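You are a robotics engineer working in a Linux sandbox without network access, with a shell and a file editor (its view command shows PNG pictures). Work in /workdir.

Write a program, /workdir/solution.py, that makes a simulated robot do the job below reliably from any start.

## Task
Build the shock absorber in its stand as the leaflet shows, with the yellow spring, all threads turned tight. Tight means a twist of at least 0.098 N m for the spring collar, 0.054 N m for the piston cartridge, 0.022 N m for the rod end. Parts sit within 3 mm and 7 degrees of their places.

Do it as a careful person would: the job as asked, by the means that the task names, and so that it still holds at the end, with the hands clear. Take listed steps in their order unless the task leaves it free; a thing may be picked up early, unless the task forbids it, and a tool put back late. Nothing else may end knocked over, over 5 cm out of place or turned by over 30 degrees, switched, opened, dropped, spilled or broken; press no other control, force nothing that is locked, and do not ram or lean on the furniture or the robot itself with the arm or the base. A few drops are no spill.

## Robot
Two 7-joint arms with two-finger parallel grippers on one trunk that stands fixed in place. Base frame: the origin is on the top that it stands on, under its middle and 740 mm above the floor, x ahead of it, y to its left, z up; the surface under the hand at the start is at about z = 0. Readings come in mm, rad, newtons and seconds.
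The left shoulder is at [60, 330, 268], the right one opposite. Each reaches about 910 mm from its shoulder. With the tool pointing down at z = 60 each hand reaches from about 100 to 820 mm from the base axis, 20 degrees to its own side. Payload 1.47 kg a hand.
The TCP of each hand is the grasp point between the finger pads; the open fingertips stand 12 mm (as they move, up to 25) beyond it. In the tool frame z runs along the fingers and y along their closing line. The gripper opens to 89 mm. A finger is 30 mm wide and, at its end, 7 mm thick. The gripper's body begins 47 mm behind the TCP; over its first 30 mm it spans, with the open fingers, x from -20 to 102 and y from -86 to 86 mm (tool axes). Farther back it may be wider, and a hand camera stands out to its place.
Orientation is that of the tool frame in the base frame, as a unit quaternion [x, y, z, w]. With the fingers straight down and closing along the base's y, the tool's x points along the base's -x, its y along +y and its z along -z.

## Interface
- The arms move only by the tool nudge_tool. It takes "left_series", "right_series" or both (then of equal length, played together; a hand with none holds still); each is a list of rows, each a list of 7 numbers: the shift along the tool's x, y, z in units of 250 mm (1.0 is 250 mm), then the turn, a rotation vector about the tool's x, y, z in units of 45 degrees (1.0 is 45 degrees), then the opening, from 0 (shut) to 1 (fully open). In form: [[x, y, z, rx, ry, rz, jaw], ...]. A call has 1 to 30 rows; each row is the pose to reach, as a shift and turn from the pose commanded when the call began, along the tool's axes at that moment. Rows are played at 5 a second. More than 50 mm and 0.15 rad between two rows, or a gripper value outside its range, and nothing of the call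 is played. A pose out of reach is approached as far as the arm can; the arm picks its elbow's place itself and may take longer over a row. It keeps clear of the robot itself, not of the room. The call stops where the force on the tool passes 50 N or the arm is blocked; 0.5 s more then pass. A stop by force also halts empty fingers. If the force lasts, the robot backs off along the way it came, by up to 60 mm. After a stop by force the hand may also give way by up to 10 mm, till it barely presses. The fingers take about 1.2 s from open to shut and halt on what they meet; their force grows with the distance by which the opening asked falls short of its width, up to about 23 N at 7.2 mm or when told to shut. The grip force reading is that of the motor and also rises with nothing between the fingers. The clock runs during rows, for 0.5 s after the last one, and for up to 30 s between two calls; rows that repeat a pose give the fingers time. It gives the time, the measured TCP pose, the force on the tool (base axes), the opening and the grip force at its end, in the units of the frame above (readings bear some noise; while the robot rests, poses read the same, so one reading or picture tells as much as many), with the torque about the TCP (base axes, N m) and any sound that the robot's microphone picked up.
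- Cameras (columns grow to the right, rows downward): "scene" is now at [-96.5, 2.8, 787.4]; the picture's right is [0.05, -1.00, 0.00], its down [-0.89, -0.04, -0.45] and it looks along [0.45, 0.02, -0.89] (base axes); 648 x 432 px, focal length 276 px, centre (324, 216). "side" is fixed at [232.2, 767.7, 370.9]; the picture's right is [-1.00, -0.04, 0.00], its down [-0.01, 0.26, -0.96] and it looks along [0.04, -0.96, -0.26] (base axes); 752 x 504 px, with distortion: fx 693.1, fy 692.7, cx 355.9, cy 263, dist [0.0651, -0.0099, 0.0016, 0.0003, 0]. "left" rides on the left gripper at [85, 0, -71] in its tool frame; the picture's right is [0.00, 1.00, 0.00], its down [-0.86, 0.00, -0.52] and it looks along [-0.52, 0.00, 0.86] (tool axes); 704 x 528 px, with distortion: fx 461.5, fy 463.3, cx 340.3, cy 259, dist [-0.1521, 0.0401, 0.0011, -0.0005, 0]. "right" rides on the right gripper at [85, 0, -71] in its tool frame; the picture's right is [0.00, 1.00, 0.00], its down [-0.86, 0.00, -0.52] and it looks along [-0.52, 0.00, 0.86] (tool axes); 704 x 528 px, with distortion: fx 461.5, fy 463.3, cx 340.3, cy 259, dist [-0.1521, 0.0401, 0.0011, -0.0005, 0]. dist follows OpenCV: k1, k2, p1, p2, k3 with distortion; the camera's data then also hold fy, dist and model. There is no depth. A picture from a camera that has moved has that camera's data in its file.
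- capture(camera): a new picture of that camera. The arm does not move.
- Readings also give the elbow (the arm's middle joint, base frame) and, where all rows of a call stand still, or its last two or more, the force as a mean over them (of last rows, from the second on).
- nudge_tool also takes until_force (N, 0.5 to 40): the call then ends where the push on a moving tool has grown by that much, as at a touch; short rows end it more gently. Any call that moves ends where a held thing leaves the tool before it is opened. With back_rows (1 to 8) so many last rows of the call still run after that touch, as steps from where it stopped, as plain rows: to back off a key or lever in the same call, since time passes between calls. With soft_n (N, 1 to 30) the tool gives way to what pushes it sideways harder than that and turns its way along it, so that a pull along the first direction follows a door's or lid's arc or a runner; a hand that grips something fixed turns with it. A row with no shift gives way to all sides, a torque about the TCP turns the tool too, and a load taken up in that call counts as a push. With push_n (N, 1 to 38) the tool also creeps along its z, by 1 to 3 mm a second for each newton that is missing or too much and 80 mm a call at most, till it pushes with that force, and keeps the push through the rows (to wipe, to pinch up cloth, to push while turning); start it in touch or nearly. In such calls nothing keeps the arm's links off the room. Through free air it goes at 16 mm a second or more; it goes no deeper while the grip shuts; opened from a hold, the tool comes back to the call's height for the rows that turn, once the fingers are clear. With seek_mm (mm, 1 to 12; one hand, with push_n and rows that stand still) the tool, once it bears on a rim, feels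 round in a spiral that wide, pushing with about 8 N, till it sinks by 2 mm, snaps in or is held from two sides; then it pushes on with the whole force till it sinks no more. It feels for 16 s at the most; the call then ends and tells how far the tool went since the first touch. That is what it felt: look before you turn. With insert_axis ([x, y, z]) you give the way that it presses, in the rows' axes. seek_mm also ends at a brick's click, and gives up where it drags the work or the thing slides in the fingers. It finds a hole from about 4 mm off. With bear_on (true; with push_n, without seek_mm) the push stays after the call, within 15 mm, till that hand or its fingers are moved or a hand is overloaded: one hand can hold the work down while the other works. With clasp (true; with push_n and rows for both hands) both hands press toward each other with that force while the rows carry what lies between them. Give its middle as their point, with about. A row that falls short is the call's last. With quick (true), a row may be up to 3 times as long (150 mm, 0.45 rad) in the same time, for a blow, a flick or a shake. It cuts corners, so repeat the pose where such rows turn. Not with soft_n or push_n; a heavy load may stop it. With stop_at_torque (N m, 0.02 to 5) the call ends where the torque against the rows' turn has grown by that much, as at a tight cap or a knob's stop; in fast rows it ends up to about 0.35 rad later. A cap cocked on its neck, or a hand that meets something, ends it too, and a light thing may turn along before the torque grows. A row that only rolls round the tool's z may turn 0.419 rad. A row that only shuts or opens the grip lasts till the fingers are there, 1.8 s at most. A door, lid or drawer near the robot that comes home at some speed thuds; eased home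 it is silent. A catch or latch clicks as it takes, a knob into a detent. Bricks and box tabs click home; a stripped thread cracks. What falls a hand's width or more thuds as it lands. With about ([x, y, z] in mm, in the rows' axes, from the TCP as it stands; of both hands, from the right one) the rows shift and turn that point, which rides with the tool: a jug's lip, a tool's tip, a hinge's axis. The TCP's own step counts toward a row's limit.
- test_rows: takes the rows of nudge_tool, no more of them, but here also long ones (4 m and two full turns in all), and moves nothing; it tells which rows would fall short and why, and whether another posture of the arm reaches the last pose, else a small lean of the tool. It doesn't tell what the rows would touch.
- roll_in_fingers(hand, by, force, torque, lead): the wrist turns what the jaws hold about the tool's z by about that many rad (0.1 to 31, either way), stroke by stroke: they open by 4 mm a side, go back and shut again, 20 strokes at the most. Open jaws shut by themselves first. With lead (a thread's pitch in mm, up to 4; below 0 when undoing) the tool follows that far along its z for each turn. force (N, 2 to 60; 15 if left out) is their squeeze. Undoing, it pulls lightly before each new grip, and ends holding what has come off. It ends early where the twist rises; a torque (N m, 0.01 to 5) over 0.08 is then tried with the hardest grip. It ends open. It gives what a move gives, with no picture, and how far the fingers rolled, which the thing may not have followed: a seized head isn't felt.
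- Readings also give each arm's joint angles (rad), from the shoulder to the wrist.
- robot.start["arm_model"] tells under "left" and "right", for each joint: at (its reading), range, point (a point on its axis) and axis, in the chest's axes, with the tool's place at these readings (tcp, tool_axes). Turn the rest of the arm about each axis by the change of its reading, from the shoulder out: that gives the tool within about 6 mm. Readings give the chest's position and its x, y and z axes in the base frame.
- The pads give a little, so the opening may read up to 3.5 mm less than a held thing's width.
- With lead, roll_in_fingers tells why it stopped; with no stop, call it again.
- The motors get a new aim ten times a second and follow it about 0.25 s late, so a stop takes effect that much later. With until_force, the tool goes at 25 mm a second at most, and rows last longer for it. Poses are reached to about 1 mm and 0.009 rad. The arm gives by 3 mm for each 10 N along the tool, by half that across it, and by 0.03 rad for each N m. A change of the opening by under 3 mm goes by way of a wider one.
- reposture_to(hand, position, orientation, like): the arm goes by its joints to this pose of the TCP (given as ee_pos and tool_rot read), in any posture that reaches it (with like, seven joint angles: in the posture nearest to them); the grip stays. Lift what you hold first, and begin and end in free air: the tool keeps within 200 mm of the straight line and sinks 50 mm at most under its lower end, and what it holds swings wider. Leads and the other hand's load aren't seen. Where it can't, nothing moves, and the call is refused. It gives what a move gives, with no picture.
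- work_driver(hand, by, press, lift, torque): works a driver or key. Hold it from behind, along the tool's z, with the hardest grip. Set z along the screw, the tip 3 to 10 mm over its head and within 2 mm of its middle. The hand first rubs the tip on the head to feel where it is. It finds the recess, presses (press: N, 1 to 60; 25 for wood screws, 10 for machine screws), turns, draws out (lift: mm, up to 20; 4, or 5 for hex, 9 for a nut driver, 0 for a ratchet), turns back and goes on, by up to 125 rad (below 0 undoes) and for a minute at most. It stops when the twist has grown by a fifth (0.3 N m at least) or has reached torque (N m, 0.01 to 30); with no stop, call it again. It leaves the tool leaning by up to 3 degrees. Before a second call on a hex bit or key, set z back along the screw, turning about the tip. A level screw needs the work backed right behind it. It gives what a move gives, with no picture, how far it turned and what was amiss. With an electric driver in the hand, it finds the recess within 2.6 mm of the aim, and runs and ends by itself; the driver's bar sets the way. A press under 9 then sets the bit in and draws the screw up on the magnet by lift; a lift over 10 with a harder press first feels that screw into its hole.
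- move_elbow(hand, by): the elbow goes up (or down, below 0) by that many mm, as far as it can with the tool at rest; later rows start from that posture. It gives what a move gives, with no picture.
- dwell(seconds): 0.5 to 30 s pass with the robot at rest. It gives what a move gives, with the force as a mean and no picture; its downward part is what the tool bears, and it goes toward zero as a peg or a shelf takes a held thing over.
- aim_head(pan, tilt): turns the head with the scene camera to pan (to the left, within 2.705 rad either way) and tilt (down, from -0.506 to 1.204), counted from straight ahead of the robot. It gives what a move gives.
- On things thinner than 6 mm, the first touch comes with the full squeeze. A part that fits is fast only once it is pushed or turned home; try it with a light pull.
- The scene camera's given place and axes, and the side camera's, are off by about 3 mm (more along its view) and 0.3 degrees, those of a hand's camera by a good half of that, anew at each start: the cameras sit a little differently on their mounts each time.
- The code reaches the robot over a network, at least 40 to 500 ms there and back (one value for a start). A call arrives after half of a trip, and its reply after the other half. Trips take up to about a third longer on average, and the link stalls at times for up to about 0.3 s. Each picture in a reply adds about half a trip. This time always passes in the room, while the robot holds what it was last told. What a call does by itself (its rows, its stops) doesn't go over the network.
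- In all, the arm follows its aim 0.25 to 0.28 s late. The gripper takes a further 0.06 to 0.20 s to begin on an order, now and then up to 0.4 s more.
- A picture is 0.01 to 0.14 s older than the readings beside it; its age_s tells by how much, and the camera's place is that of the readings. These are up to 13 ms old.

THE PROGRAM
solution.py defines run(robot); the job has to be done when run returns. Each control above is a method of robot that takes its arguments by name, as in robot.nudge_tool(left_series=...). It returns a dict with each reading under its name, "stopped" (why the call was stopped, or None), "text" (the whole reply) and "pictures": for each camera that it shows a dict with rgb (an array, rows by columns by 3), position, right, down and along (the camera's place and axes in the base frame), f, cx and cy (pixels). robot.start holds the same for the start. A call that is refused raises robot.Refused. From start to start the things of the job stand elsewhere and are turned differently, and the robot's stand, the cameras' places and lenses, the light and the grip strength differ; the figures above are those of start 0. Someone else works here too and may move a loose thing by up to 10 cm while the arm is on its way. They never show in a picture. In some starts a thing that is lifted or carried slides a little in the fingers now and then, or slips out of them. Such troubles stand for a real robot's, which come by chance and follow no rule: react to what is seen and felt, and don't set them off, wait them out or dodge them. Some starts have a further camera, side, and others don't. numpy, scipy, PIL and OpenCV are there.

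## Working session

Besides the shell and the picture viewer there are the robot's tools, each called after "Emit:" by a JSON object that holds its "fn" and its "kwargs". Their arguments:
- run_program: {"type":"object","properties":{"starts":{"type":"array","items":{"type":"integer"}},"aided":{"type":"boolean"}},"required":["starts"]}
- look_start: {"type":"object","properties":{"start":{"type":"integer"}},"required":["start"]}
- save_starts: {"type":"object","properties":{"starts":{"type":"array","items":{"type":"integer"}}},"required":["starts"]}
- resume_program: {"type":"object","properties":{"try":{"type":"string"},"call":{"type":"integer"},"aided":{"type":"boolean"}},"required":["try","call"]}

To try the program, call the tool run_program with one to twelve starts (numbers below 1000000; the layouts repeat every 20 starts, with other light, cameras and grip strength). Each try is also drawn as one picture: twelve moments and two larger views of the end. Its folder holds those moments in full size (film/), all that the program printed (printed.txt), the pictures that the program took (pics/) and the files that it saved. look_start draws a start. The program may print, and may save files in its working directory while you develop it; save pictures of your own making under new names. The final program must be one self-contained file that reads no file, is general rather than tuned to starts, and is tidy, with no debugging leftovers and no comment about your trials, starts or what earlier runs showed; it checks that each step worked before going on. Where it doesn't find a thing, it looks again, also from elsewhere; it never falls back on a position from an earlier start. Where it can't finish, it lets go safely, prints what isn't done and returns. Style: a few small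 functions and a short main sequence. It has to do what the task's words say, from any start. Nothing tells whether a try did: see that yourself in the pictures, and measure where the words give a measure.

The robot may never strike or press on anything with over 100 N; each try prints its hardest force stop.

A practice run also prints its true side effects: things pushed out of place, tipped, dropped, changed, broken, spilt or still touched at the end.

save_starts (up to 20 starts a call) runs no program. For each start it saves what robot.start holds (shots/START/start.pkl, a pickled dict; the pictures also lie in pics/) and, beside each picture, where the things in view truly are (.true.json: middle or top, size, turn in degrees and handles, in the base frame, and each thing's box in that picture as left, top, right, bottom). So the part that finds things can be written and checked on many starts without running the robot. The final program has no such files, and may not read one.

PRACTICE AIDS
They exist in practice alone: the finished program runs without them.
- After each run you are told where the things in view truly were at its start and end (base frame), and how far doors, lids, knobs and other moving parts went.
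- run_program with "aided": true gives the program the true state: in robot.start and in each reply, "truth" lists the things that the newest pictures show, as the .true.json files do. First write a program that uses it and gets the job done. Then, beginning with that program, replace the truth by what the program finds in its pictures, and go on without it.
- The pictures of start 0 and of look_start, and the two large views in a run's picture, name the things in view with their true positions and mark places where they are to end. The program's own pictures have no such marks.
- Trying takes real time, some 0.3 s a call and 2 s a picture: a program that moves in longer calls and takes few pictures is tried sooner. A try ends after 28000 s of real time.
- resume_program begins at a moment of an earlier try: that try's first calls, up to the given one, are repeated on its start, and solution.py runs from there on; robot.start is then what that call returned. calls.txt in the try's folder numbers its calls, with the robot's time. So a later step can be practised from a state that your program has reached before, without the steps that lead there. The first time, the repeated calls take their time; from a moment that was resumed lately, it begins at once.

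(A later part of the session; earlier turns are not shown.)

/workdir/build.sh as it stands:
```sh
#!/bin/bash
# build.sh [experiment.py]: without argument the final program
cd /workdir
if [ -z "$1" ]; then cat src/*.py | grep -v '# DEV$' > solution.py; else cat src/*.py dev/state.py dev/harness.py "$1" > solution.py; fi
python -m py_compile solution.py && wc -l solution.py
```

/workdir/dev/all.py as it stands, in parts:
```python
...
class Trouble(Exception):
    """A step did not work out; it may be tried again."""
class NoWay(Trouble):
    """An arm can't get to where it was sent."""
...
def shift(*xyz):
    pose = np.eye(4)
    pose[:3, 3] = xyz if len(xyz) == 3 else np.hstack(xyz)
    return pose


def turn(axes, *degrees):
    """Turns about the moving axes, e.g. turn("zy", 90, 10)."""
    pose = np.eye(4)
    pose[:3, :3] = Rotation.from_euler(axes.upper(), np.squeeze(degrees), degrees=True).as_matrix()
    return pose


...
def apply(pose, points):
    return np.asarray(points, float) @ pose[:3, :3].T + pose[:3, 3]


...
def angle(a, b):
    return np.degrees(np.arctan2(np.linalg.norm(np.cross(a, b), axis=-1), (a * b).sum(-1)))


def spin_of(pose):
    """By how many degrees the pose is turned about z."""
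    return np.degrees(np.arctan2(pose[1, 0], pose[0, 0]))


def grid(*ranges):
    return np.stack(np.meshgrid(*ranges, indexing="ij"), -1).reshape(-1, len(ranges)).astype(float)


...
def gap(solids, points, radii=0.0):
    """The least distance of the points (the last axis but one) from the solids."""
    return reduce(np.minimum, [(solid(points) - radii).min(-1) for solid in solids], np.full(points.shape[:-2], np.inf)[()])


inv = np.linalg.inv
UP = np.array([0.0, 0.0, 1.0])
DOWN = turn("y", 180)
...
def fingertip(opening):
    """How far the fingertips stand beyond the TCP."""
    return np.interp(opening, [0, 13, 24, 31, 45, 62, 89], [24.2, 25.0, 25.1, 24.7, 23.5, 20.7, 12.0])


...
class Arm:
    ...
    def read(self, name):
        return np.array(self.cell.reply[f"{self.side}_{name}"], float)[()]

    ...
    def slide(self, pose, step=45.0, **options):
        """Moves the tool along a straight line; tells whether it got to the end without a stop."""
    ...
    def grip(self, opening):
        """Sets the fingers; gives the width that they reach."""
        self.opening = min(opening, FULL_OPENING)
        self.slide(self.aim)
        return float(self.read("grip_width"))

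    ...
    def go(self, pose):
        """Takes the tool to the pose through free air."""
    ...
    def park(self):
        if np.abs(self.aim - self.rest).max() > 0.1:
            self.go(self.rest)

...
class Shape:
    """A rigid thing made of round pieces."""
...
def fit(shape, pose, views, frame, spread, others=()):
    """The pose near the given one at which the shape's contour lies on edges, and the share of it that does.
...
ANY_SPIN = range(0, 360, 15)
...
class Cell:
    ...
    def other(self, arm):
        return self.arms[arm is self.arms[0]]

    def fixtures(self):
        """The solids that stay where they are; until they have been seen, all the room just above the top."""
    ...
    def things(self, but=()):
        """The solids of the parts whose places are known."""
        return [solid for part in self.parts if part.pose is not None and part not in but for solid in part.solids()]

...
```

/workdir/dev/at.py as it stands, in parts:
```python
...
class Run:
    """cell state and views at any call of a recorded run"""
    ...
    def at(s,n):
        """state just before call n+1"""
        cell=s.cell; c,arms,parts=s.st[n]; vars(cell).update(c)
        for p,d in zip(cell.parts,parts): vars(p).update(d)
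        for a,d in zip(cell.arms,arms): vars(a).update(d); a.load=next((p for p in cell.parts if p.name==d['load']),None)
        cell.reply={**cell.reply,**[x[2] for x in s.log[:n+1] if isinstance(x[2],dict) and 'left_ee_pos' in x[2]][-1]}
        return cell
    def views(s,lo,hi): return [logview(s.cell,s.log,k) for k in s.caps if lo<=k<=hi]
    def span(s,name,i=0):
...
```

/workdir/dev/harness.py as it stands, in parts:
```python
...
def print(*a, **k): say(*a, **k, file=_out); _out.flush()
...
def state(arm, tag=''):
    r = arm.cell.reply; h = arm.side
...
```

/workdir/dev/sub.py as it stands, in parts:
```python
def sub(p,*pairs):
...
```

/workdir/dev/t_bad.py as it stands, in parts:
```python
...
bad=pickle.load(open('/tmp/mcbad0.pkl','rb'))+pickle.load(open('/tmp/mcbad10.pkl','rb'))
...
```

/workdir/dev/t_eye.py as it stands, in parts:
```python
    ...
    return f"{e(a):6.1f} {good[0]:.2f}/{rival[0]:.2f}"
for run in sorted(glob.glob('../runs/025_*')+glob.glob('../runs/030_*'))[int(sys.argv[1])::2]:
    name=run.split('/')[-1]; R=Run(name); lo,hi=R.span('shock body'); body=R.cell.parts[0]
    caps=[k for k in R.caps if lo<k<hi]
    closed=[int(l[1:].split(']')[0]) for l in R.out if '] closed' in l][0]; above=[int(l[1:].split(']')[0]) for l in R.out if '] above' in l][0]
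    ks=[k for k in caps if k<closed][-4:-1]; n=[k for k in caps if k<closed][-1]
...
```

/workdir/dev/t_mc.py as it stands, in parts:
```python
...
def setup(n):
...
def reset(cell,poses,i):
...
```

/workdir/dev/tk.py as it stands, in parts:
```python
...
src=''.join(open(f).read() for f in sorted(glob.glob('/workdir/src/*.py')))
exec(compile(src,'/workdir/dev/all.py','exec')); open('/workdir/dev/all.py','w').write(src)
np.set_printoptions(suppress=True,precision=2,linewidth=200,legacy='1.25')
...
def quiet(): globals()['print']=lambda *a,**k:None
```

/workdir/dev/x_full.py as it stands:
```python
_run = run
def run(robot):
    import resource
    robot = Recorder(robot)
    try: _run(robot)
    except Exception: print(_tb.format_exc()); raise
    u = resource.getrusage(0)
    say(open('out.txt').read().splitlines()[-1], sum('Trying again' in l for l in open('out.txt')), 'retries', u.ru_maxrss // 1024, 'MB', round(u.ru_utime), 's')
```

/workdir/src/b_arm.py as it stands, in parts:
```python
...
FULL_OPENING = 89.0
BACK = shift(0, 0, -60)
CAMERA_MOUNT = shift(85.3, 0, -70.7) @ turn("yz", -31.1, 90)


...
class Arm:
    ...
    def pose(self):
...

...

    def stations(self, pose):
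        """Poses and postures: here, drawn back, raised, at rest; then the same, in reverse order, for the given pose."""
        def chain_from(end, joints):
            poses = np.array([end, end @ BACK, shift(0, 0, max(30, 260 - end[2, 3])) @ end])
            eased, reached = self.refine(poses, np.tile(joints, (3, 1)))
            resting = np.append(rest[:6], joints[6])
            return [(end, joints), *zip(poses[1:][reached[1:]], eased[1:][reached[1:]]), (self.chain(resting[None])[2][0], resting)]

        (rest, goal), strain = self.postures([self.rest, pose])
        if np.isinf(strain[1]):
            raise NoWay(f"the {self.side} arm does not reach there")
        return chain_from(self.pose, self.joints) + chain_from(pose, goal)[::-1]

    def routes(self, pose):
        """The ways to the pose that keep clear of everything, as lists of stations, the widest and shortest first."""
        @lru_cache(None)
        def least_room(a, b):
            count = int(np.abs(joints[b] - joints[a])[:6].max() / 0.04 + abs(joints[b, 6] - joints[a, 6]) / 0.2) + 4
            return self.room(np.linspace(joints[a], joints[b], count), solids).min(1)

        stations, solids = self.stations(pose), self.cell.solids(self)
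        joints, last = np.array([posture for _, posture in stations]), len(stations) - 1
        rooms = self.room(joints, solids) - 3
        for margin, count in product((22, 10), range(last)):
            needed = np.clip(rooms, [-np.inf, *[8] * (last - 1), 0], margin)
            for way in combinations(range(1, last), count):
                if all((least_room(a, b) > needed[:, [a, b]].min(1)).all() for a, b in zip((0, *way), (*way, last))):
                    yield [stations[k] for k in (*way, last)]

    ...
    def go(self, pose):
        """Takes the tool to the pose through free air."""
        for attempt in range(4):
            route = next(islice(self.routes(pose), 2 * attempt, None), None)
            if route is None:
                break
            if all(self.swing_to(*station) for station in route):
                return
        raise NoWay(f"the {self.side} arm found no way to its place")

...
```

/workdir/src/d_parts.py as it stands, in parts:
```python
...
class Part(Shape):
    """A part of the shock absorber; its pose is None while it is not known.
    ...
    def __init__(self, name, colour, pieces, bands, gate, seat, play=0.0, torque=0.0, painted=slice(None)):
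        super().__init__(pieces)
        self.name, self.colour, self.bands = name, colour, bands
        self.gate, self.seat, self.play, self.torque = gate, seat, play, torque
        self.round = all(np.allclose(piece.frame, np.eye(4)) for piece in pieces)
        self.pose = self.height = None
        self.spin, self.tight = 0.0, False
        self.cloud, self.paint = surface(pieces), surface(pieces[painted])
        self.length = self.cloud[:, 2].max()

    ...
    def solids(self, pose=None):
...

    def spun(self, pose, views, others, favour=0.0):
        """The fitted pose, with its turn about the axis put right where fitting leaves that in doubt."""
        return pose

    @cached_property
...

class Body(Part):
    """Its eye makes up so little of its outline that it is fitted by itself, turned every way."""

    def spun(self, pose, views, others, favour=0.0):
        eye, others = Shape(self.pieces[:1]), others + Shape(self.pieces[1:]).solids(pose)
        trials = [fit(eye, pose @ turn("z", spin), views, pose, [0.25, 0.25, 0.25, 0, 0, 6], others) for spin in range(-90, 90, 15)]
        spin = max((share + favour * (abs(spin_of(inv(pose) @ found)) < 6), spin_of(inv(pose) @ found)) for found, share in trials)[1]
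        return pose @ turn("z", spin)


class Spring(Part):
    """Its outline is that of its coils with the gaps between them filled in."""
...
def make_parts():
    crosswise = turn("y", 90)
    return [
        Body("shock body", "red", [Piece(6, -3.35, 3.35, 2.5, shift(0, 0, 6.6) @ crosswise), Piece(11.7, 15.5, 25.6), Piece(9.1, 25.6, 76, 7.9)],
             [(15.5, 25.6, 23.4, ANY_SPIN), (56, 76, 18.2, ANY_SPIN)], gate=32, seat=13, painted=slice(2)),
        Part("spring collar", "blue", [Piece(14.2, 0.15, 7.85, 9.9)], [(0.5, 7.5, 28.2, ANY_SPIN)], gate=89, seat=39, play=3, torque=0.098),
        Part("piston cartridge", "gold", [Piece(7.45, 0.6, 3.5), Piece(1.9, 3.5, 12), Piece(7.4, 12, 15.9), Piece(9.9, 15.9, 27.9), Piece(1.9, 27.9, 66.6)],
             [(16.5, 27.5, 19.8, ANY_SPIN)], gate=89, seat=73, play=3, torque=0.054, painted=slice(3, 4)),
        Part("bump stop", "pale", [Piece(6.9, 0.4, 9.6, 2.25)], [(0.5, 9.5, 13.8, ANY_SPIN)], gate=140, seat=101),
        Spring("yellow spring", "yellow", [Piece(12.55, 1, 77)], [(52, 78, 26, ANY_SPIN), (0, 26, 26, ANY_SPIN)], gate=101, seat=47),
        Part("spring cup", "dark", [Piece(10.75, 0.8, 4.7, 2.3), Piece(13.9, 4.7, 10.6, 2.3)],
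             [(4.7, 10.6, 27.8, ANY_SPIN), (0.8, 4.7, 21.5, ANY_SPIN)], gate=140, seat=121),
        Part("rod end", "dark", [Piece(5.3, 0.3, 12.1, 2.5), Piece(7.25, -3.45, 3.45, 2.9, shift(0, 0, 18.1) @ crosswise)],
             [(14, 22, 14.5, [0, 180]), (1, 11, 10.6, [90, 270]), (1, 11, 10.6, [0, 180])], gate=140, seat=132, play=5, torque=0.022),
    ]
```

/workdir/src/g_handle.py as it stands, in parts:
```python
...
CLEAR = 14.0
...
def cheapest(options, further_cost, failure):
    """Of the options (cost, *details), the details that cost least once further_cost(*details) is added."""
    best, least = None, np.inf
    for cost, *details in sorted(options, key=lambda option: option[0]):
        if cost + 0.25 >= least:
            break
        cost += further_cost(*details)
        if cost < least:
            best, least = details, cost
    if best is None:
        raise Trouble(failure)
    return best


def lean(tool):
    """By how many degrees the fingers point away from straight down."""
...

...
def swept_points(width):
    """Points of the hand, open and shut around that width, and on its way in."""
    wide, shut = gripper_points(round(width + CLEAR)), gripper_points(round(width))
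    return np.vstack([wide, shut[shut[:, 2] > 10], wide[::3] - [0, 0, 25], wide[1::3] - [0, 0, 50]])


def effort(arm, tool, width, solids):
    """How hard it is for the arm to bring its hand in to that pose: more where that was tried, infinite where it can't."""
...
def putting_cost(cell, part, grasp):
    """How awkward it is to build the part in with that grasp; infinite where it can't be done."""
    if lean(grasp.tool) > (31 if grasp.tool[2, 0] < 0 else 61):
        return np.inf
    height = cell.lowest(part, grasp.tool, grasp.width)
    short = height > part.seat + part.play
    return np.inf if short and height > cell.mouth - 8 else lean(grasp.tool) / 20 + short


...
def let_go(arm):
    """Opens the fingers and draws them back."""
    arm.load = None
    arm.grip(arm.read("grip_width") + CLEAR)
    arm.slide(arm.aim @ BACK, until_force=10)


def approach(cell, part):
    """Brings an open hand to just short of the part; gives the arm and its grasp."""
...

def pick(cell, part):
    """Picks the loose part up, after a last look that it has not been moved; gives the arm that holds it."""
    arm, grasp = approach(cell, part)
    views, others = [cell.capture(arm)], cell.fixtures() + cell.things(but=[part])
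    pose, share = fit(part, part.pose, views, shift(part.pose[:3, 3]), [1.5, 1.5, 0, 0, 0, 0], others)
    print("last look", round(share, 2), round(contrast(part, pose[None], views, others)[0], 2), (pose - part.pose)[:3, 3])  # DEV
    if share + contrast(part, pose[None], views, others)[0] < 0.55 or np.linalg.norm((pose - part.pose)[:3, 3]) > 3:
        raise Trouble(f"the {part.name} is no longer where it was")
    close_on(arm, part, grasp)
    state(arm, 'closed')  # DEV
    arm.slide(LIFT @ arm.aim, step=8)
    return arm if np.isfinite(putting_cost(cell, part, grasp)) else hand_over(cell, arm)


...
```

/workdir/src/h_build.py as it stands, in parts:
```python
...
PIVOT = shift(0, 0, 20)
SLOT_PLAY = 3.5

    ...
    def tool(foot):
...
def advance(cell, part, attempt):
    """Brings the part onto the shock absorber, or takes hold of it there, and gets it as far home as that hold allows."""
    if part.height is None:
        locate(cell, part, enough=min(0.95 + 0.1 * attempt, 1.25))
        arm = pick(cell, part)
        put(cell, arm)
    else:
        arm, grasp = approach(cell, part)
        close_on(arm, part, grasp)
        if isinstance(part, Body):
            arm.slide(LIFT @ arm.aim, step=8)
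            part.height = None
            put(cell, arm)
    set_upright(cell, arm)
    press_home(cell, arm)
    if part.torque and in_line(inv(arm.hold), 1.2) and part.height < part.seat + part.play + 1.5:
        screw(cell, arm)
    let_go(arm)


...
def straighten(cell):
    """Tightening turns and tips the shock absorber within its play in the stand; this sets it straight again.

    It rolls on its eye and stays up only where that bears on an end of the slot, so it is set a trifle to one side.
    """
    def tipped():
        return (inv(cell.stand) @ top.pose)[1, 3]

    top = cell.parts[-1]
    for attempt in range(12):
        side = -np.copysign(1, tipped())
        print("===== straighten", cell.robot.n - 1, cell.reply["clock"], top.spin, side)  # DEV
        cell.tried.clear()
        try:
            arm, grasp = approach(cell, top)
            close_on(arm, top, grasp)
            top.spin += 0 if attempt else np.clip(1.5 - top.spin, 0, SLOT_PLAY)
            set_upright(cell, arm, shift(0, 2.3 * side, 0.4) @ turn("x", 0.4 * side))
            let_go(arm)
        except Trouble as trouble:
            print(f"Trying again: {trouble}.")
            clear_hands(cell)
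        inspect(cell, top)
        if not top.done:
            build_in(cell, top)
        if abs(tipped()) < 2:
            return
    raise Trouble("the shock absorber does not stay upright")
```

```bash
cd /workdir && cp -r src /tmp/src_before_ctx8 && cat dev/sub.py && cat > /tmp/e1.py <<'E'
import sys; sys.path.insert(0,'/workdir/dev')
from sub import sub
sub('src/b_arm.py',
('''    def stations(self, pose):
        """Poses and postures: here, drawn back, raised, at rest; then the same, in reverse order, for the given pose."""
        def chain_from(end, joints):
            poses = np.array([end, end @ BACK, shift(0, 0, max(30, 260 - end[2, 3])) @ end])
''','''    def stations(self, pose, detour):
        """Poses and postures: here, drawn back, raised, at rest; then the same, in reverse order, for the given pose.

        Each detour but number 0 shifts those in between at random, and toward the free room over the middle of the top.
        """
        def chain_from(end, joints):
            rng = np.random.default_rng(detour)
            poses = np.array([end, end @ BACK, shift(0, 0, max(30, 260 - end[2, 3])) @ end])
            if detour:
                poses[1:, :3, 3] += rng.uniform([[0], [0.3]], [[0.4], [1]]) * (FREE_ROOM - poses[1:, :3, 3]) + rng.normal(0, 25, (2, 3))
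'''),
('''    def routes(self, pose):''','''    def routes(self, pose, detour):'''),
('''self.stations(pose), self.cell''','''self.stations(pose, detour), self.cell'''),
('''            route = next(islice(self.routes(pose), 2 * attempt, None), None)
''','''            routes = (route for detour in range(7) for route in self.routes(pose, detour))
            route = next(islice(routes, 2 * attempt, None), None)
'''),
('''BACK = shift(0, 0, -60)
''','''BACK = shift(0, 0, -60)
FREE_ROOM = np.array([280.0, 0.0, 290.0])
'''))
sub('src/g_handle.py',
('''wide[::3] - [0, 0, 25], wide[1::3] - [0, 0, 50]])''','''wide[::3] - [0, 0, 20], wide[1::3] - [0, 0, 40], wide[2::3] - [0, 0, 60]])'''),
('''(31 if grasp.tool[2, 0] < 0 else 61)''','''(61 if part.round and grasp.tool[2, 0] >= 0 else 31)'''))
sub('src/d_parts.py',
('''        self.round = all(np.allclose(piece.frame, np.eye(4)) for piece in pieces)
''','''        self.eye = [piece for piece in pieces if piece.frame[2, 2] < 0.5]
        self.round = not self.eye
'''),
('''        """The fitted pose, with its turn about the axis put right where fitting leaves that in doubt."""
        return pose
''','''        """The fitted pose with its turn about the axis put right: the eye is fitted by itself, turned every way."""
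        if self.round:
            return pose
        hiding = others + Shape([piece for piece in self.pieces if piece.frame[2, 2] > 0.5]).solids(pose)
        trials = [fit(Shape(self.eye), pose @ turn("z", spin), views, pose, [0.25, 0.25, 0.25, 0, 0, 6], hiding) for spin in range(-90, 90, 15)]
        spin = max((share + favour * (abs(spin_of(inv(pose) @ found)) < 6), spin_of(inv(pose) @ found)) for found, share in trials)[1]
        return pose @ turn("z", spin)
'''),
('''class Body(Part):
    """Its eye makes up so little of its outline that it is fitted by itself, turned every way."""

    def spun(self, pose, views, others, favour=0.0):
        eye, others = Shape(self.pieces[:1]), others + Shape(self.pieces[1:]).solids(pose)
        trials = [fit(eye, pose @ turn("z", spin), views, pose, [0.25, 0.25, 0.25, 0, 0, 6], others) for spin in range(-90, 90, 15)]
        spin = max((share + favour * (abs(spin_of(inv(pose) @ found)) < 6), spin_of(inv(pose) @ found)) for found, share in trials)[1]
        return pose @ turn("z", spin)


''',''),
('''Body("shock body"''','''Part("shock body"'''))
sub('src/h_build.py',
('''isinstance(part, Body)''','''part is cell.parts[0]'''),
('''SLOT_PLAY = 3.5''','''SLOT_PLAY = 3.0'''),
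('''    top = cell.parts[-1]
    for attempt in range(12):
        side''','''    top, twisted = cell.parts[-1], SLOT_PLAY
    for _ in range(12):
        side'''),
('''            top.spin += 0 if attempt else np.clip(1.5 - top.spin, 0, SLOT_PLAY)
''','''            top.spin, twisted = top.spin + twisted, 0
'''))
E
python /tmp/e1.py && cd dev && cat > t_bad2.py <<'E'
from t_bad import *
from at import Run
for k in map(int,sys.argv[1:]):
    n,i,Q,m=bad[k]; cell,poses=setup(n); reset(cell,poses,i); part=cell.parts[i]; part.pose=Q; t=time.time()
    P(k,n,part.name,Q[:3,3].round(),m,'->',attempt(cell,part),round(time.time()-t),'s',flush=True)
E
export OMP_NUM_THREADS=1; (timeout 560 python t_bad2.py 0 2 3 5 6 8 9 > /tmp/b0.txt 2>&1 & timeout 560 python t_bad2.py 10 11 12 13 14 15 16 17 > /tmp/b1.txt 2>&1; wait); cat /tmp/b0.txt /tmp/b1.txt
```

```text
def sub(p,*pairs):
    p='/workdir/'+p; s=open(p).read()
    for a,b in pairs:
        assert s.count(a)==1,(p,a,s.count(a))
        s=s.replace(a,b)
    open(p,'w').write(s)
0 1 yellow spring [ 180. -166.   13.] ['noroute', 'ok'] -> ['ok'] 32 s
2 2 spring cup [ 162. -317.   -0.] ['noroute', 'ok'] -> ['ok'] 12 s
3 3 yellow spring [  50. -129.   77.] ['noroute', 'ok'] -> ['ok'] 31 s
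5 4 bump stop [ 236. -349.   19.] ['noroute', 'noroute', 'noroute', 'noroute'] -> ['ok'] 9 s
6 4 bump stop [ 260. -344.   19.] ['noroute', 'noroute', 'noroute', 'noroute'] -> ['ok'] 11 s
8 7 spring cup [68. 29. -0.] ['noroute', 'noroute', 'noroute', 'noroute'] -> ['noroute', 'noroute', 'noroute', 'noroute'] 88 s
9 11 spring collar [  26. -104.    0.] ['noroute', 'ok'] -> ['noroute', 'ok'] 8 s
10 11 yellow spring [ 71. -88.  14.] ['noroute', 'noroute', 'noroute', 'ok'] -> ['noroute', 'noroute', 'ok'] 79 s
11 13 spring cup [ 163. -307.   -0.] ['noroute', 'ok'] -> ['ok'] 9 s
12 13 rod end [ 62. 193.   0.] ['noroute', 'ok'] -> ['noroute', 'ok'] 21 s
13 17 bump stop [ 40. 201.   0.] ['noroute', 'ok'] -> ['noroute', 'ok'] 70 s
14 17 bump stop [ 33. 220.   0.] ['noroute', 'noroute', 'ok'] -> ['noroute', 'noroute', 'ok'] 51 s
15 17 yellow spring [ 55. -68.  77.] ['noroute', 'ok'] -> ['ok'] 40 s
16 17 yellow spring [ -35. -179.   77.] ['noroute', 'noroute', 'noroute', 'noroute'] -> ['noroute', 'noroute', 'noroute', 'noroute'] 144 s
```

```bash
cd /workdir && cat > /tmp/e2.py <<'E'
import sys; sys.path.insert(0,'/workdir/dev')
from sub import sub
sub('src/g_handle.py',
('''def pick(cell, part):
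''','''def shove(cell, part):
    """Pushes a part that lies too close to something to be taken out into the open, with the fingertips."""
    def further_cost(arm, tool, way):
        cost = effort(arm, tool, 0, solids + part.solids())
        return cost if np.isinf(cost) else cost + max(effort(arm, shift(share * way) @ tool, 0, solids) for share in (0.5, 1))

    solids, cloud = cell.fixtures() + cell.things(but=[part]), apply(part.pose, part.cloud)
    middle, options = np.append(cloud.mean(0)[:2], cloud[:, 2].min() + 2.5), []
    for ahead, gaps in product([turn("z", bearing)[:3, 0] for bearing in ANY_SPIN], (8, 16, 24)):
        behind, way = middle + (((cloud - middle) @ ahead).min() - gaps) * ahead, (45 + gaps) * ahead
        if gap(solids + cell.shoulders, cloud + 2 * UP + np.arange(10, 51, 10)[:, None, None] * ahead).min() > 0:
            crowded = -gap(solids + cell.shoulders, middle + 45 * ahead + grid([0], [0], [60])) / 10
            for bearing, pitch in grid(ANY_SPIN, range(-30, 61, 15)):
                tool = shift(behind) @ turn("zy", bearing, pitch) @ DOWN @ shift(-15 * np.sign(pitch), 0, -fingertip(CLEAR))
                options += [(crowded + gaps / 16 + abs(pitch) / 60, arm, tool, way) for arm in cell.arms]
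    arm, tool, way = cheapest(options, further_cost, f"no way to get at the {part.name}")
    cell.tried.append(tool)
    cell.other(arm).park()
    arm.grip(CLEAR)
    arm.go(tool @ BACK)
    for pose in (tool, shift(way) @ tool):
        arm.slide(pose, step=3, until_force=4)
    part.pose = shift(45 * way / np.linalg.norm(way)) @ part.pose


def pick(cell, part):
'''))
E
python /tmp/e2.py && cd dev && cat > t_shove.py <<'E'
from t_bad import *
import at
def case(k):
    if k=='47':
        R=at.Run('030_start47'); n=[k for nm,k in R.steps if nm=='spring cup'][4]; c=R.at(n-8); Q=c.parts[5].pose; n,i=7,5
    elif k=='14': n,i,Q=14,3,shift(469,12,-.4)
    else: n,i,Q,m=bad[int(k)]
    cell,poses=setup(n); reset(cell,poses,i); cell.parts[i].pose=Q; return cell,cell.parts[i]
if __name__=='__main__':
  for k in sys.argv[1:]:
    cell,part=case(k); t=time.time(); P(k,part.name,part.pose[:3,3].round())
    try:
        shove(cell,part); a=[a for a in cell.arms if a.opening<80][0]; P('  ',a.side,'z',a.aim[:3,2],'at',a.aim[:3,3].round(),'lean',round(lean(a.aim)),'->',part.pose[:3,3].round(),round(time.time()-t),'s')
        a.slide(a.aim@BACK); a.park(); a.opening=89.; P('  ',attempt(cell,part),flush=True)
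    except Trouble as e: P('  ',e,round(time.time()-t),'s',flush=True)
E
export OMP_NUM_THREADS=1; python - <<'E'
from tk import *
for p in(30,-30): print((turn("zy",0,p)@DOWN@shift(-15*np.sign(p),0,-25)@np.array([[15,0,25,1],[-15,0,25,1],[0,0,0,1]]).T).T)
E
(timeout 560 python t_shove.py 47 14 1 > /tmp/b0.txt 2>&1 & timeout 560 python t_shove.py 4 7 8 16 > /tmp/b1.txt 2>&1; wait); cat /tmp/b0.txt /tmp/b1.txt
```

```text
[[  0.     0.     0.     1.  ]
 [ 25.98   0.   -15.     1.  ]
 [ 25.49   0.    14.15   1.  ]]
[[-25.98   0.   -15.     1.  ]
 [  0.     0.     0.     1.  ]
 [-25.49   0.    14.15   1.  ]]
47 spring cup [72. 13. -0.]
   no way to get at the spring cup 20 s
14 bump stop [469.  12.  -0.]
   no way to get at the bump stop 13 s
1 rod end [ 345. -339.    9.]
   no way to get at the rod end 21 s
4 rod end [129. 264.   7.]
   no way to get at the rod end 10 s
7 spring collar [ 124. -255.    0.]
   no way to get at the spring collar 6 s
8 spring cup [68. 29. -0.]
   no way to get at the spring cup 23 s
16 yellow spring [ -35. -179.   77.]
   no way to get at the yellow spring 28 s
```

```bash
cd /workdir && sed -i 's/shift(-15 \* np.sign(pitch), 0, -fingertip(CLEAR))/shift(15 * np.sign(pitch), 0, -fingertip(CLEAR))/' src/g_handle.py && cd dev && export OMP_NUM_THREADS=1; (timeout 560 python t_shove.py 47 14 1 > /tmp/b0.txt 2>&1 & timeout 560 python t_shove.py 4 7 8 16 > /tmp/b1.txt 2>&1; wait); cat /tmp/b0.txt /tmp/b1.txt
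```

```text
47 spring cup [72. 13. -0.]
   no way to get at the spring cup 25 s
14 bump stop [469.  12.  -0.]
   no way to get at the bump stop 15 s
1 rod end [ 345. -339.    9.]
   no way to get at the rod end 29 s
4 rod end [129. 264.   7.]
   right z [-0.61  0.61 -0.5 ] at [170. 282.  28.] lean 60 -> [168. 286.   7.] 8 s
   ['ok']
7 spring collar [ 124. -255.    0.]
   no way to get at the spring collar 12 s
8 spring cup [68. 29. -0.]
   no way to get at the spring cup 26 s
16 yellow spring [ -35. -179.   77.]
   left z [-0.87  0.   -0.5 ] at [ -52. -188.   28.] lean 60 -> [ -78. -191.   77.] 43 s
   ['noroute', 'noroute', 'noroute', 'noroute']
```

```bash
cd /workdir && python - <<'E'
import re
p='src/g_handle.py'; s=open(p).read()
a=s.index('def shove'); b=s.index('def pick(')
s=s[:a]+'''def shove(cell, part):
    """Pushes a part that lies too close to something to be taken out into the open, with shut fingers."""
    def further_cost(arm, tool, way):
        cost = effort(arm, tool, -CLEAR, solids + part.solids())
        return cost if np.isinf(cost) else cost + max(effort(arm, shift(share * way) @ tool, -CLEAR, solids) for share in (0.5, 1))

    solids, cloud = cell.fixtures() + cell.things(but=[part]), apply(part.pose, part.cloud)
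    options = []
    for bearing in ANY_SPIN:
        frame = shift(cloud.mean(0)[:2], cloud[:, 2].min() + 2.5) @ turn("z", bearing)
        rear, way = apply(inv(frame), cloud)[:, 0].min(), 50 * frame[:3, 0]
        if gap(solids + cell.shoulders, cloud + 2 * UP + np.linspace(0.2, 0.8, 4)[:, None, None] * way).min() > 0:
            crowded = -gap(solids + cell.shoulders, apply(frame, [[40, 0, 60]])) / 10
            for ahead, aside, swung, pitch in grid([-6, -14], [0, -6, 6], ANY_SPIN, range(-30, 61, 15)):
                tool = frame @ shift(rear + ahead, aside, 0) @ turn("zy", swung, pitch) @ DOWN @ shift(15 * np.sign(pitch), 0, -fingertip(0))
                options += [(crowded + (abs(aside) - ahead) / 16 + abs(pitch) / 60, arm, tool, way) for arm in cell.arms]
    arm, tool, way = cheapest(options, further_cost, f"no way to get at the {part.name}")
    cell.tried.append(tool)
    cell.other(arm).park()
    arm.grip(0)
    arm.go(tool @ BACK)
    for pose in (tool, shift(way) @ tool):
        arm.slide(pose, step=3, until_force=4)
    part.pose = shift(0.8 * way) @ part.pose


'''+s[b:]
open(p,'w').write(s)
E
cd dev && export OMP_NUM_THREADS=1; (timeout 560 python t_shove.py 47 14 1 > /tmp/b0.txt 2>&1 & timeout 560 python t_shove.py 4 7 8 > /tmp/b1.txt 2>&1; wait); cat /tmp/b0.txt /tmp/b1.txt
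```

```text
47 spring cup [72. 13. -0.]
   right z [-0.61 -0.61 -0.5 ] at [82. 46. 28.] lean 60 -> [62. 52. -0.] 45 s
   ['ok']
14 bump stop [469.  12.  -0.]
   right z [ 0.43 -0.75 -0.5 ] at [455.  52.  28.] lean 60 -> [459.  51.  -0.] 36 s
   ['ok']
1 rod end [ 345. -339.    9.]
   right z [-0.43  0.75 -0.5 ] at [ 323. -340.   37.] lean 60 -> [ 311. -319.    9.] 56 s
   ['ok']
4 rod end [129. 264.   7.]
   right z [-0.61  0.61 -0.5 ] at [168. 267.  28.] lean 60 -> [168. 274.   7.] 12 s
   ['ok']
7 spring collar [ 124. -255.    0.]
   no way to get at the spring collar 25 s
8 spring cup [68. 29. -0.]
   right z [-0.61 -0.61 -0.5 ] at [78. 61. 28.] lean 60 -> [58. 67. -0.] 38 s
   ['ok']
```

```bash
cd /workdir && cat > /tmp/e3.py <<'E'
import sys; sys.path.insert(0,'/workdir/dev')
from sub import sub
sub('src/g_handle.py',
('''        raise Trouble(failure)''','''        raise NoWay(failure)'''),
('''    for pose in (tool, shift(way) @ tool):
''','''    for pose in (tool, shift(way) @ tool, shift(way) @ tool @ BACK):
'''),
('''    part.pose = shift(0.8 * way) @ part.pose
''','''        state(arm, 'shove')  # DEV
    part.pose = shift(0.8 * way) @ part.pose
'''),
('''def pick(cell, part):
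''','''def pick(cell, part, may_shove):
'''),
('''    arm, grasp = approach(cell, part)
    views, others''','''    try:
        arm, grasp = approach(cell, part)
    except NoWay:
        if may_shove:
            shove(cell, part)
        raise
    views, others'''))
sub('src/h_build.py',('''pick(cell, part)''','''pick(cell, part, may_shove=attempt > 1)'''))
E
python /tmp/e3.py
cd dev && cat > t_rod3.py <<'E'
from at import *
import builtins; P=builtins.print
quiet()
for run in sorted(glob.glob('../runs/025_*')+glob.glob('../runs/030_*')+glob.glob('../runs/031_*'))[int(sys.argv[1])::2]:
    name=run.split('/')[-1]
    try: R=Run(name); lo,hi=R.span('rod end')
    except Exception: continue
    closed=[n for l in R.out if '] closed' in l for n in [int(l[1:].split(']')[0])] if lo<n<hi]
    if not closed: continue
    caps=[k for k in R.caps if lo<k<closed[0]]; ks=caps[-4:-1]; rod=R.cell.parts[6]
    cell=R.at(caps[-1]-1); pose=rod.pose.copy(); others=cell.fixtures()+cell.things(but=[rod]); vs=R.views(ks[0],ks[-1])
    out=[round(spin_of(inv(pose)@rod.spun(pose,vs,others,f)),1) for f in (0,.1)]
    above=[n for l in R.out if '] above' in l for n in [int(l[1:].split(']')[0])] if lo<n][0]
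    ks=[k for k in R.caps if k<above][-3:]
    cell=R.at(above); a=[a for a in cell.arms if a.load][0]; hold=a.hold.copy(); vs=R.views(ks[0],ks[-1]); cell=R.at(ks[-1]); p2=a.pose@hold
    fin=[l.split()[-2] for l in R.out if '===== straighten' in l][:1]
    P(name,'tilt',round(angle(pose[:3,2],UP)),'table',out,'hand',round(spin_of(inv(p2)@rod.spun(p2,vs,cell.fixtures()+cell.things(but=[rod]),.1)),1),'w',a.read('grip_width'),'final',[f[:5] for f in fin],flush=True)
E
export OMP_NUM_THREADS=1; (timeout 560 python t_rod3.py 0 > /tmp/b0.txt 2>&1 & timeout 560 python t_rod3.py 1 > /tmp/b1.txt 2>&1; wait); cat /tmp/b0.txt /tmp/b1.txt
```

```text
025_start14 tilt 98 table [0.0, 0.0] hand 2.0 w 15.5 final ['0.822']
025_start26 tilt 0 table [-0.1, -0.1] hand -0.1 w 14.8 final ['-1.54']
025_start3 tilt 97 table [-0.6, -0.6] hand 0.6 w 14.8 final ['-2.46']
025_start32 tilt 0 table [0.5, 0.5] hand 0.1 w 14.7 final ['0.277']
025_start37 tilt 0 table [-0.1, -0.1] hand -0.8 w 14.7 final ['-0.81']
030_start40 tilt 0 table [0.2, 0.2] hand 1.1 w 15.0 final ['-0.56']
030_start42 tilt 0 table [0.5, 0.5] hand 0.5 w 14.8 final ['-3.41']
030_start49 tilt 0 table [0.0, 0.0] hand 0.0 w 14.9 final ['-2.44']
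030_start52 tilt 0 table [-0.4, -0.4] hand -2.1 w 14.8 final ['-0.75']
030_start57 tilt 0 table [-0.0, -0.0] hand -1.5 w 14.8 final ['-5.36']
031_start62 tilt 0 table [-0.1, -0.1] hand -0.0 w 15.0 final ['-0.30']
031_start64 tilt 99 table [0.1, 0.1] hand 1.2 w 15.1 final ['151.8']
031_start70 tilt 100 table [0.9, 0.9] hand 11.6 w 15.9 final ['7.827']
025_start16 tilt 0 table [-0.3, -0.3] hand -0.0 w 14.6 final ['-2.99']
025_start28 tilt 0 table [-0.6, -0.6] hand -0.4 w 14.8 final ['-1.79']
025_start31 tilt 0 table [-0.2, -0.2] hand 1.2 w 14.8 final ['-2.63']
025_start35 tilt 0 table [-0.2, -0.2] hand -0.1 w 14.9 final ['-1.33']
025_start39 tilt 0 table [0.4, 0.4] hand -0.1 w 15.1 final ['-2.03']
030_start41 tilt 0 table [0.1, 0.1] hand -0.4 w 10.8 final ['-0.39']
030_start44 tilt 98 table [-0.6, -0.6] hand -3.9 w 15.1 final ['-8.32']
030_start50 tilt 99 table [1.4, 1.4] hand 1.5 w 15.1 final ['-0.21']
030_start53 tilt 0 table [-0.5, -0.5] hand 0.4 w 14.9 final ['-1.00']
030_start58 tilt 0 table [-0.8, -0.8] hand 1.1 w 15.0 final ['-0.46']
```

```bash
cd /workdir && ./build.sh dev/x_full.py && rm -rf runs/031_start{60,61,63,65,66,67,68,69,71}/pics && free -m | head -2
```

```text
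1708 solution.py
               total        used        free      shared  buff/cache   available
Mem:            3984         363        1920          13        1936        3621
```

Emit:
{"fn": "run_program", "kwargs": {"starts": [47,64,45,73,74,75,76,79]}}

```text
start 47: the program ran to its end; ended at 1434 s after 531 calls; force stops 0; side effects: none; picture: runs/032_start47/film.png
truly, at the start (base frame, mm): shock body middle [224.0, 126.0, 47.0], turned -90.0 degrees; bump stop middle [346.0, 129.0, 14.0], turned 30.0 degrees; yellow spring middle [106.0, -60.0, 39.0], turned -26.0 degrees; spring cup middle [144.0, 13.0, 6.0], turned -38.0 degrees; spring collar middle [362.0, 2.0, 13.0], turned -167.0 degrees; piston cartridge middle [309.0, -56.0, 43.0], turned 78.0 degrees; rod end middle [332.0, 180.0, 22.0], turned -56.0 degrees; green spring middle [309.0, -169.0, 48.0], turned -90.0 degrees; shock leaflet middle [543.0, 24.0, 133.0], turned -79.0 degrees; shock stand middle [239.0, 16.0, 21.0], turned -90.0 degrees; shock board middle [269.0, 16.0, 12.0], turned -90.0 degrees
truly, at the end (base frame, mm): shock body middle [239.0, 17.0, 51.0], turned -92.0 degrees; bump stop middle [240.0, 17.0, 106.0], turned -121.0 degrees; yellow spring middle [238.0, 17.0, 86.0], turned -159.0 degrees; spring cup middle [239.0, 17.0, 127.0], turned 0.0 degrees; spring collar middle [239.0, 17.0, 43.0], turned -22.0 degrees; piston cartridge middle [239.0, 17.0, 107.0], turned -134.0 degrees; rod end middle [239.0, 17.0, 145.0], turned -91.0 degrees; green spring middle [309.0, -169.0, 48.0], turned -90.0 degrees
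The shock absorber is built. 0 retries 380 MB 150 s

start 64: the program ran to its end; ended at 1479 s after 644 calls; force stops 0; side effects: none; picture: runs/032_start64/film.png
truly, at the start (base frame, mm): shock body middle [274.0, -24.0, 47.0], turned -90.0 degrees; yellow spring middle [405.0, 64.0, 48.0], turned 10.0 degrees; spring cup middle [163.0, -186.0, 6.0], turned 153.0 degrees; spring collar middle [376.0, -41.0, 13.0], turned 177.0 degrees; piston cartridge middle [286.0, -64.0, 43.0], turned -165.0 degrees; rod end middle [319.0, 121.0, 5.0], turned -12.0 degrees; shock leaflet middle [593.0, -204.0, 133.0], turned -78.0 degrees; shock stand middle [289.0, -134.0, 21.0], turned -90.0 degrees; green spring middle [359.0, -319.0, 48.0], turned -90.0 degrees; shock board middle [319.0, -134.0, 12.0], turned -90.0 degrees
truly, at the end (base frame, mm): shock body middle [289.0, -134.0, 51.0], turned 88.0 degrees; bump stop middle [289.0, -135.0, 106.0], turned 28.0 degrees; yellow spring middle [289.0, -134.0, 86.0], turned -91.0 degrees; spring cup middle [289.0, -135.0, 127.0], turned 48.0 degrees; spring collar middle [289.0, -134.0, 43.0], turned 56.0 degrees; piston cartridge middle [289.0, -135.0, 107.0], turned -60.0 degrees; rod end middle [289.0, -135.0, 145.0], turned 89.0 degrees; green spring middle [359.0, -319.0, 48.0], turned -90.0 degrees; folded blue t-shirt middle [313.0, 615.0, 31.0], turned -89.0 degrees; shock leaflet middle [593.0, -204.0, 133.0], turned -78.0 degrees
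The shock absorber is built. 1 retries 372 MB 178 s

start 45: the program ran to its end; ended at 1651 s after 612 calls; force stops 0; side effects: none; picture: runs/032_start45/film.png
truly, at the start (base frame, mm): shock body middle [224.0, -24.0, 47.0], turned -90.0 degrees; bump stop middle [145.0, 34.0, 5.0], turned -56.0 degrees; yellow spring middle [117.0, -217.0, 39.0], turned -15.0 degrees; spring cup middle [359.0, -190.0, 15.0], turned 34.0 degrees; spring collar middle [215.0, -294.0, 13.0], turned -112.0 degrees; piston cartridge middle [394.0, -78.0, 34.0], turned -155.0 degrees; rod end middle [146.0, 97.0, 13.0], turned 154.0 degrees; shock leaflet middle [547.0, -59.0, 133.0], turned -94.0 degrees; green spring middle [309.0, -319.0, 48.0], turned -90.0 degrees; shock board middle [269.0, -134.0, 12.0], turned -90.0 degrees; shock stand middle [239.0, -134.0, 21.0], turned -90.0 degrees
truly, at the end (base frame, mm): shock body middle [239.0, -134.0, 51.0], turned -93.0 degrees; bump stop middle [239.0, -135.0, 106.0], turned 113.0 degrees; yellow spring middle [240.0, -134.0, 86.0], turned 75.0 degrees; spring cup middle [239.0, -135.0, 127.0], turned -91.0 degrees; spring collar middle [239.0, -134.0, 43.0], turned 25.0 degrees; piston cartridge middle [239.0, -135.0, 107.0], turned -132.0 degrees; rod end middle [239.0, -135.0, 145.0], turned -88.0 degrees; green spring middle [309.0, -319.0, 48.0], turned -90.0 degrees; folded blue t-shirt middle [264.0, 615.0, 31.0], turned -89.0 degrees
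The shock absorber is built. 4 retries 377 MB 493 s

start 73: the program ran to its end; ended at 1343 s after 535 calls; force stops 0; side effects: none; picture: runs/032_start73/film.png
truly, at the start (base frame, mm): shock body middle [224.0, 126.0, 47.0], turned -90.0 degrees; bump stop middle [328.0, -111.0, 14.0], turned 147.0 degrees; yellow spring middle [314.0, 189.0, 48.0], turned 50.0 degrees; spring cup middle [212.0, -272.0, 6.0], turned -173.0 degrees; spring collar middle [386.0, -42.0, 4.0], turned -148.0 degrees; piston cartridge middle [326.0, 86.0, 43.0], turned -67.0 degrees; rod end middle [120.0, 123.0, 13.0], turned 157.0 degrees; shock leaflet middle [557.0, 32.0, 133.0], turned -79.0 degrees; green spring middle [309.0, -169.0, 48.0], turned -90.0 degrees; shock board middle [269.0, 16.0, 12.0], turned -90.0 degrees; shock stand middle [239.0, 16.0, 21.0], turned -90.0 degrees
truly, at the end (base frame, mm): shock body middle [239.0, 16.0, 51.0], turned -92.0 degrees; bump stop middle [238.0, 17.0, 106.0], turned -116.0 degrees; yellow spring middle [240.0, 16.0, 86.0], turned 172.0 degrees; spring cup middle [239.0, 16.0, 127.0], turned 74.0 degrees; spring collar middle [239.0, 16.0, 43.0], turned -136.0 degrees; piston cartridge middle [239.0, 17.0, 107.0], turned -69.0 degrees; rod end middle [239.0, 17.0, 145.0], turned -88.0 degrees; green spring middle [309.0, -169.0, 48.0], turned -90.0 degrees
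The shock absorber is built. 0 retries 363 MB 138 s

start 74: the program ran to its end; ended at 1660 s after 713 calls; force stops 0; side effects: none; picture: runs/032_start74/film.png
truly, at the start (base frame, mm): shock body middle [274.0, 76.0, 47.0], turned -90.0 degrees; bump stop middle [390.0, 51.0, 14.0], turned -116.0 degrees; yellow spring middle [433.0, -5.0, 39.0], turned 166.0 degrees; spring cup middle [102.0, -17.0, 6.0], turned -89.0 degrees; spring collar middle [385.0, -19.0, 13.0], turned 78.0 degrees; piston cartridge middle [447.0, 102.0, 34.0], turned 51.0 degrees; rod end middle [200.0, -60.0, 5.0], turned -74.0 degrees; green spring middle [359.0, -219.0, 48.0], turned -90.0 degrees; shock leaflet middle [601.0, -104.0, 133.0], turned -84.0 degrees; shock stand middle [289.0, -34.0, 21.0], turned -90.0 degrees; shock board middle [319.0, -34.0, 12.0], turned -90.0 degrees
truly, at the end (base frame, mm): shock body middle [289.0, -33.0, 51.0], turned -92.0 degrees; bump stop middle [289.0, -33.0, 106.0], turned 120.0 degrees; yellow spring middle [290.0, -33.0, 86.0], turned 4.0 degrees; spring cup middle [289.0, -33.0, 127.0], turned 151.0 degrees; spring collar middle [289.0, -33.0, 43.0], turned -62.0 degrees; piston cartridge middle [289.0, -33.0, 107.0], turned -164.0 degrees; rod end middle [289.0, -33.0, 145.0], turned -90.0 degrees; green spring middle [359.0, -219.0, 48.0], turned -90.0 degrees
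The shock absorber is built. 2 retries 369 MB 186 s

start 75: the program ran to its end; ended at 1365 s after 592 calls; force stops 0; side effects: none; picture: runs/032_start75/film.png
truly, at the start (base frame, mm): shock body middle [274.0, 26.0, 47.0], turned -90.0 degrees; bump stop middle [304.0, -170.0, 14.0], turned -158.0 degrees; yellow spring middle [369.0, -137.0, 48.0], turned -107.0 degrees; spring cup middle [427.0, -190.0, 10.0], turned 127.0 degrees; spring collar middle [417.0, 179.0, 4.0], turned -147.0 degrees; piston cartridge middle [291.0, -228.0, 43.0], turned -46.0 degrees; rod end middle [414.0, 53.0, 22.0], turned 158.0 degrees; shock leaflet middle [610.0, -57.0, 133.0], turned -102.0 degrees; green spring middle [359.0, -269.0, 48.0], turned -90.0 degrees; shock stand middle [289.0, -84.0, 21.0], turned -90.0 degrees; shock board middle [319.0, -84.0, 12.0], turned -90.0 degrees
truly, at the end (base frame, mm): shock body middle [289.0, -83.0, 51.0], turned 87.0 degrees; bump stop middle [289.0, -83.0, 106.0], turned 0.0 degrees; yellow spring middle [289.0, -84.0, 86.0], turned -15.0 degrees; spring cup middle [289.0, -83.0, 127.0], turned 148.0 degrees; spring collar middle [289.0, -83.0, 43.0], turned 148.0 degrees; piston cartridge middle [289.0, -83.0, 107.0], turned -172.0 degrees; rod end middle [289.0, -83.0, 145.0], turned -122.0 degrees; green spring middle [359.0, -269.0, 48.0], turned -90.0 degrees
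The shock absorber is built. 1 retries 366 MB 178 s

start 76: the program ran to its end; ended at 1435 s after 586 calls; force stops 0; side effects: none; picture: runs/032_start76/film.png
truly, at the start (base frame, mm): shock body middle [224.0, 26.0, 47.0], turned -90.0 degrees; bump stop middle [122.0, -1.0, 5.0], turned -74.0 degrees; yellow spring middle [85.0, -148.0, 39.0], turned 77.0 degrees; spring cup middle [284.0, -189.0, 15.0], turned 94.0 degrees; spring collar middle [376.0, -125.0, 10.0], turned 56.0 degrees; piston cartridge middle [170.0, -92.0, 43.0], turned 176.0 degrees; rod end middle [373.0, 160.0, 13.0], turned 88.0 degrees; green spring middle [309.0, -269.0, 48.0], turned -90.0 degrees; shock leaflet middle [549.0, -84.0, 133.0], turned -82.0 degrees; shock stand middle [239.0, -84.0, 21.0], turned -90.0 degrees; shock board middle [269.0, -84.0, 12.0], turned -90.0 degrees
truly, at the end (base frame, mm): shock body middle [239.0, -84.0, 51.0], turned 88.0 degrees; bump stop middle [239.0, -84.0, 106.0], turned 91.0 degrees; yellow spring middle [239.0, -84.0, 86.0], turned -138.0 degrees; spring cup middle [239.0, -85.0, 127.0], turned -97.0 degrees; spring collar middle [239.0, -84.0, 43.0], turned 71.0 degrees; piston cartridge middle [239.0, -85.0, 107.0], turned 33.0 degrees; rod end middle [239.0, -85.0, 145.0], turned 91.0 degrees; green spring middle [309.0, -269.0, 48.0], turned -90.0 degrees
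The shock absorber is built. 1 retries 384 MB 209 s

start 79: the program ran to its end; ended at 1435 s after 550 calls; force stops 0; side effects: none; picture: runs/032_start79/film.png
truly, at the start (base frame, mm): shock body middle [274.0, 26.0, 47.0], turned -90.0 degrees; bump stop middle [191.0, 138.0, 5.0], turned 32.0 degrees; yellow spring middle [149.0, -160.0, 39.0], turned 15.0 degrees; spring cup middle [173.0, -258.0, 6.0], turned 33.0 degrees; spring collar middle [136.0, -45.0, 4.0], turned 136.0 degrees; piston cartridge middle [400.0, -260.0, 43.0], turned -155.0 degrees; rod end middle [439.0, -254.0, 13.0], turned -142.0 degrees; shock leaflet middle [581.0, -123.0, 133.0], turned -96.0 degrees; green spring middle [359.0, -269.0, 48.0], turned -90.0 degrees; shock board middle [319.0, -84.0, 12.0], turned -90.0 degrees; shock stand middle [289.0, -84.0, 21.0], turned -90.0 degrees
truly, at the end (base frame, mm): shock body middle [289.0, -85.0, 51.0], turned -92.0 degrees; bump stop middle [289.0, -85.0, 106.0], turned 138.0 degrees; yellow spring middle [289.0, -84.0, 86.0], turned -168.0 degrees; spring cup middle [289.0, -85.0, 127.0], turned -159.0 degrees; spring collar middle [289.0, -85.0, 43.0], turned -53.0 degrees; piston cartridge middle [289.0, -85.0, 107.0], turned 59.0 degrees; rod end middle [289.0, -85.0, 145.0], turned 93.0 degrees; green spring middle [359.0, -269.0, 48.0], turned -90.0 degrees
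The shock absorber is built. 2 retries 365 MB 190 s
```

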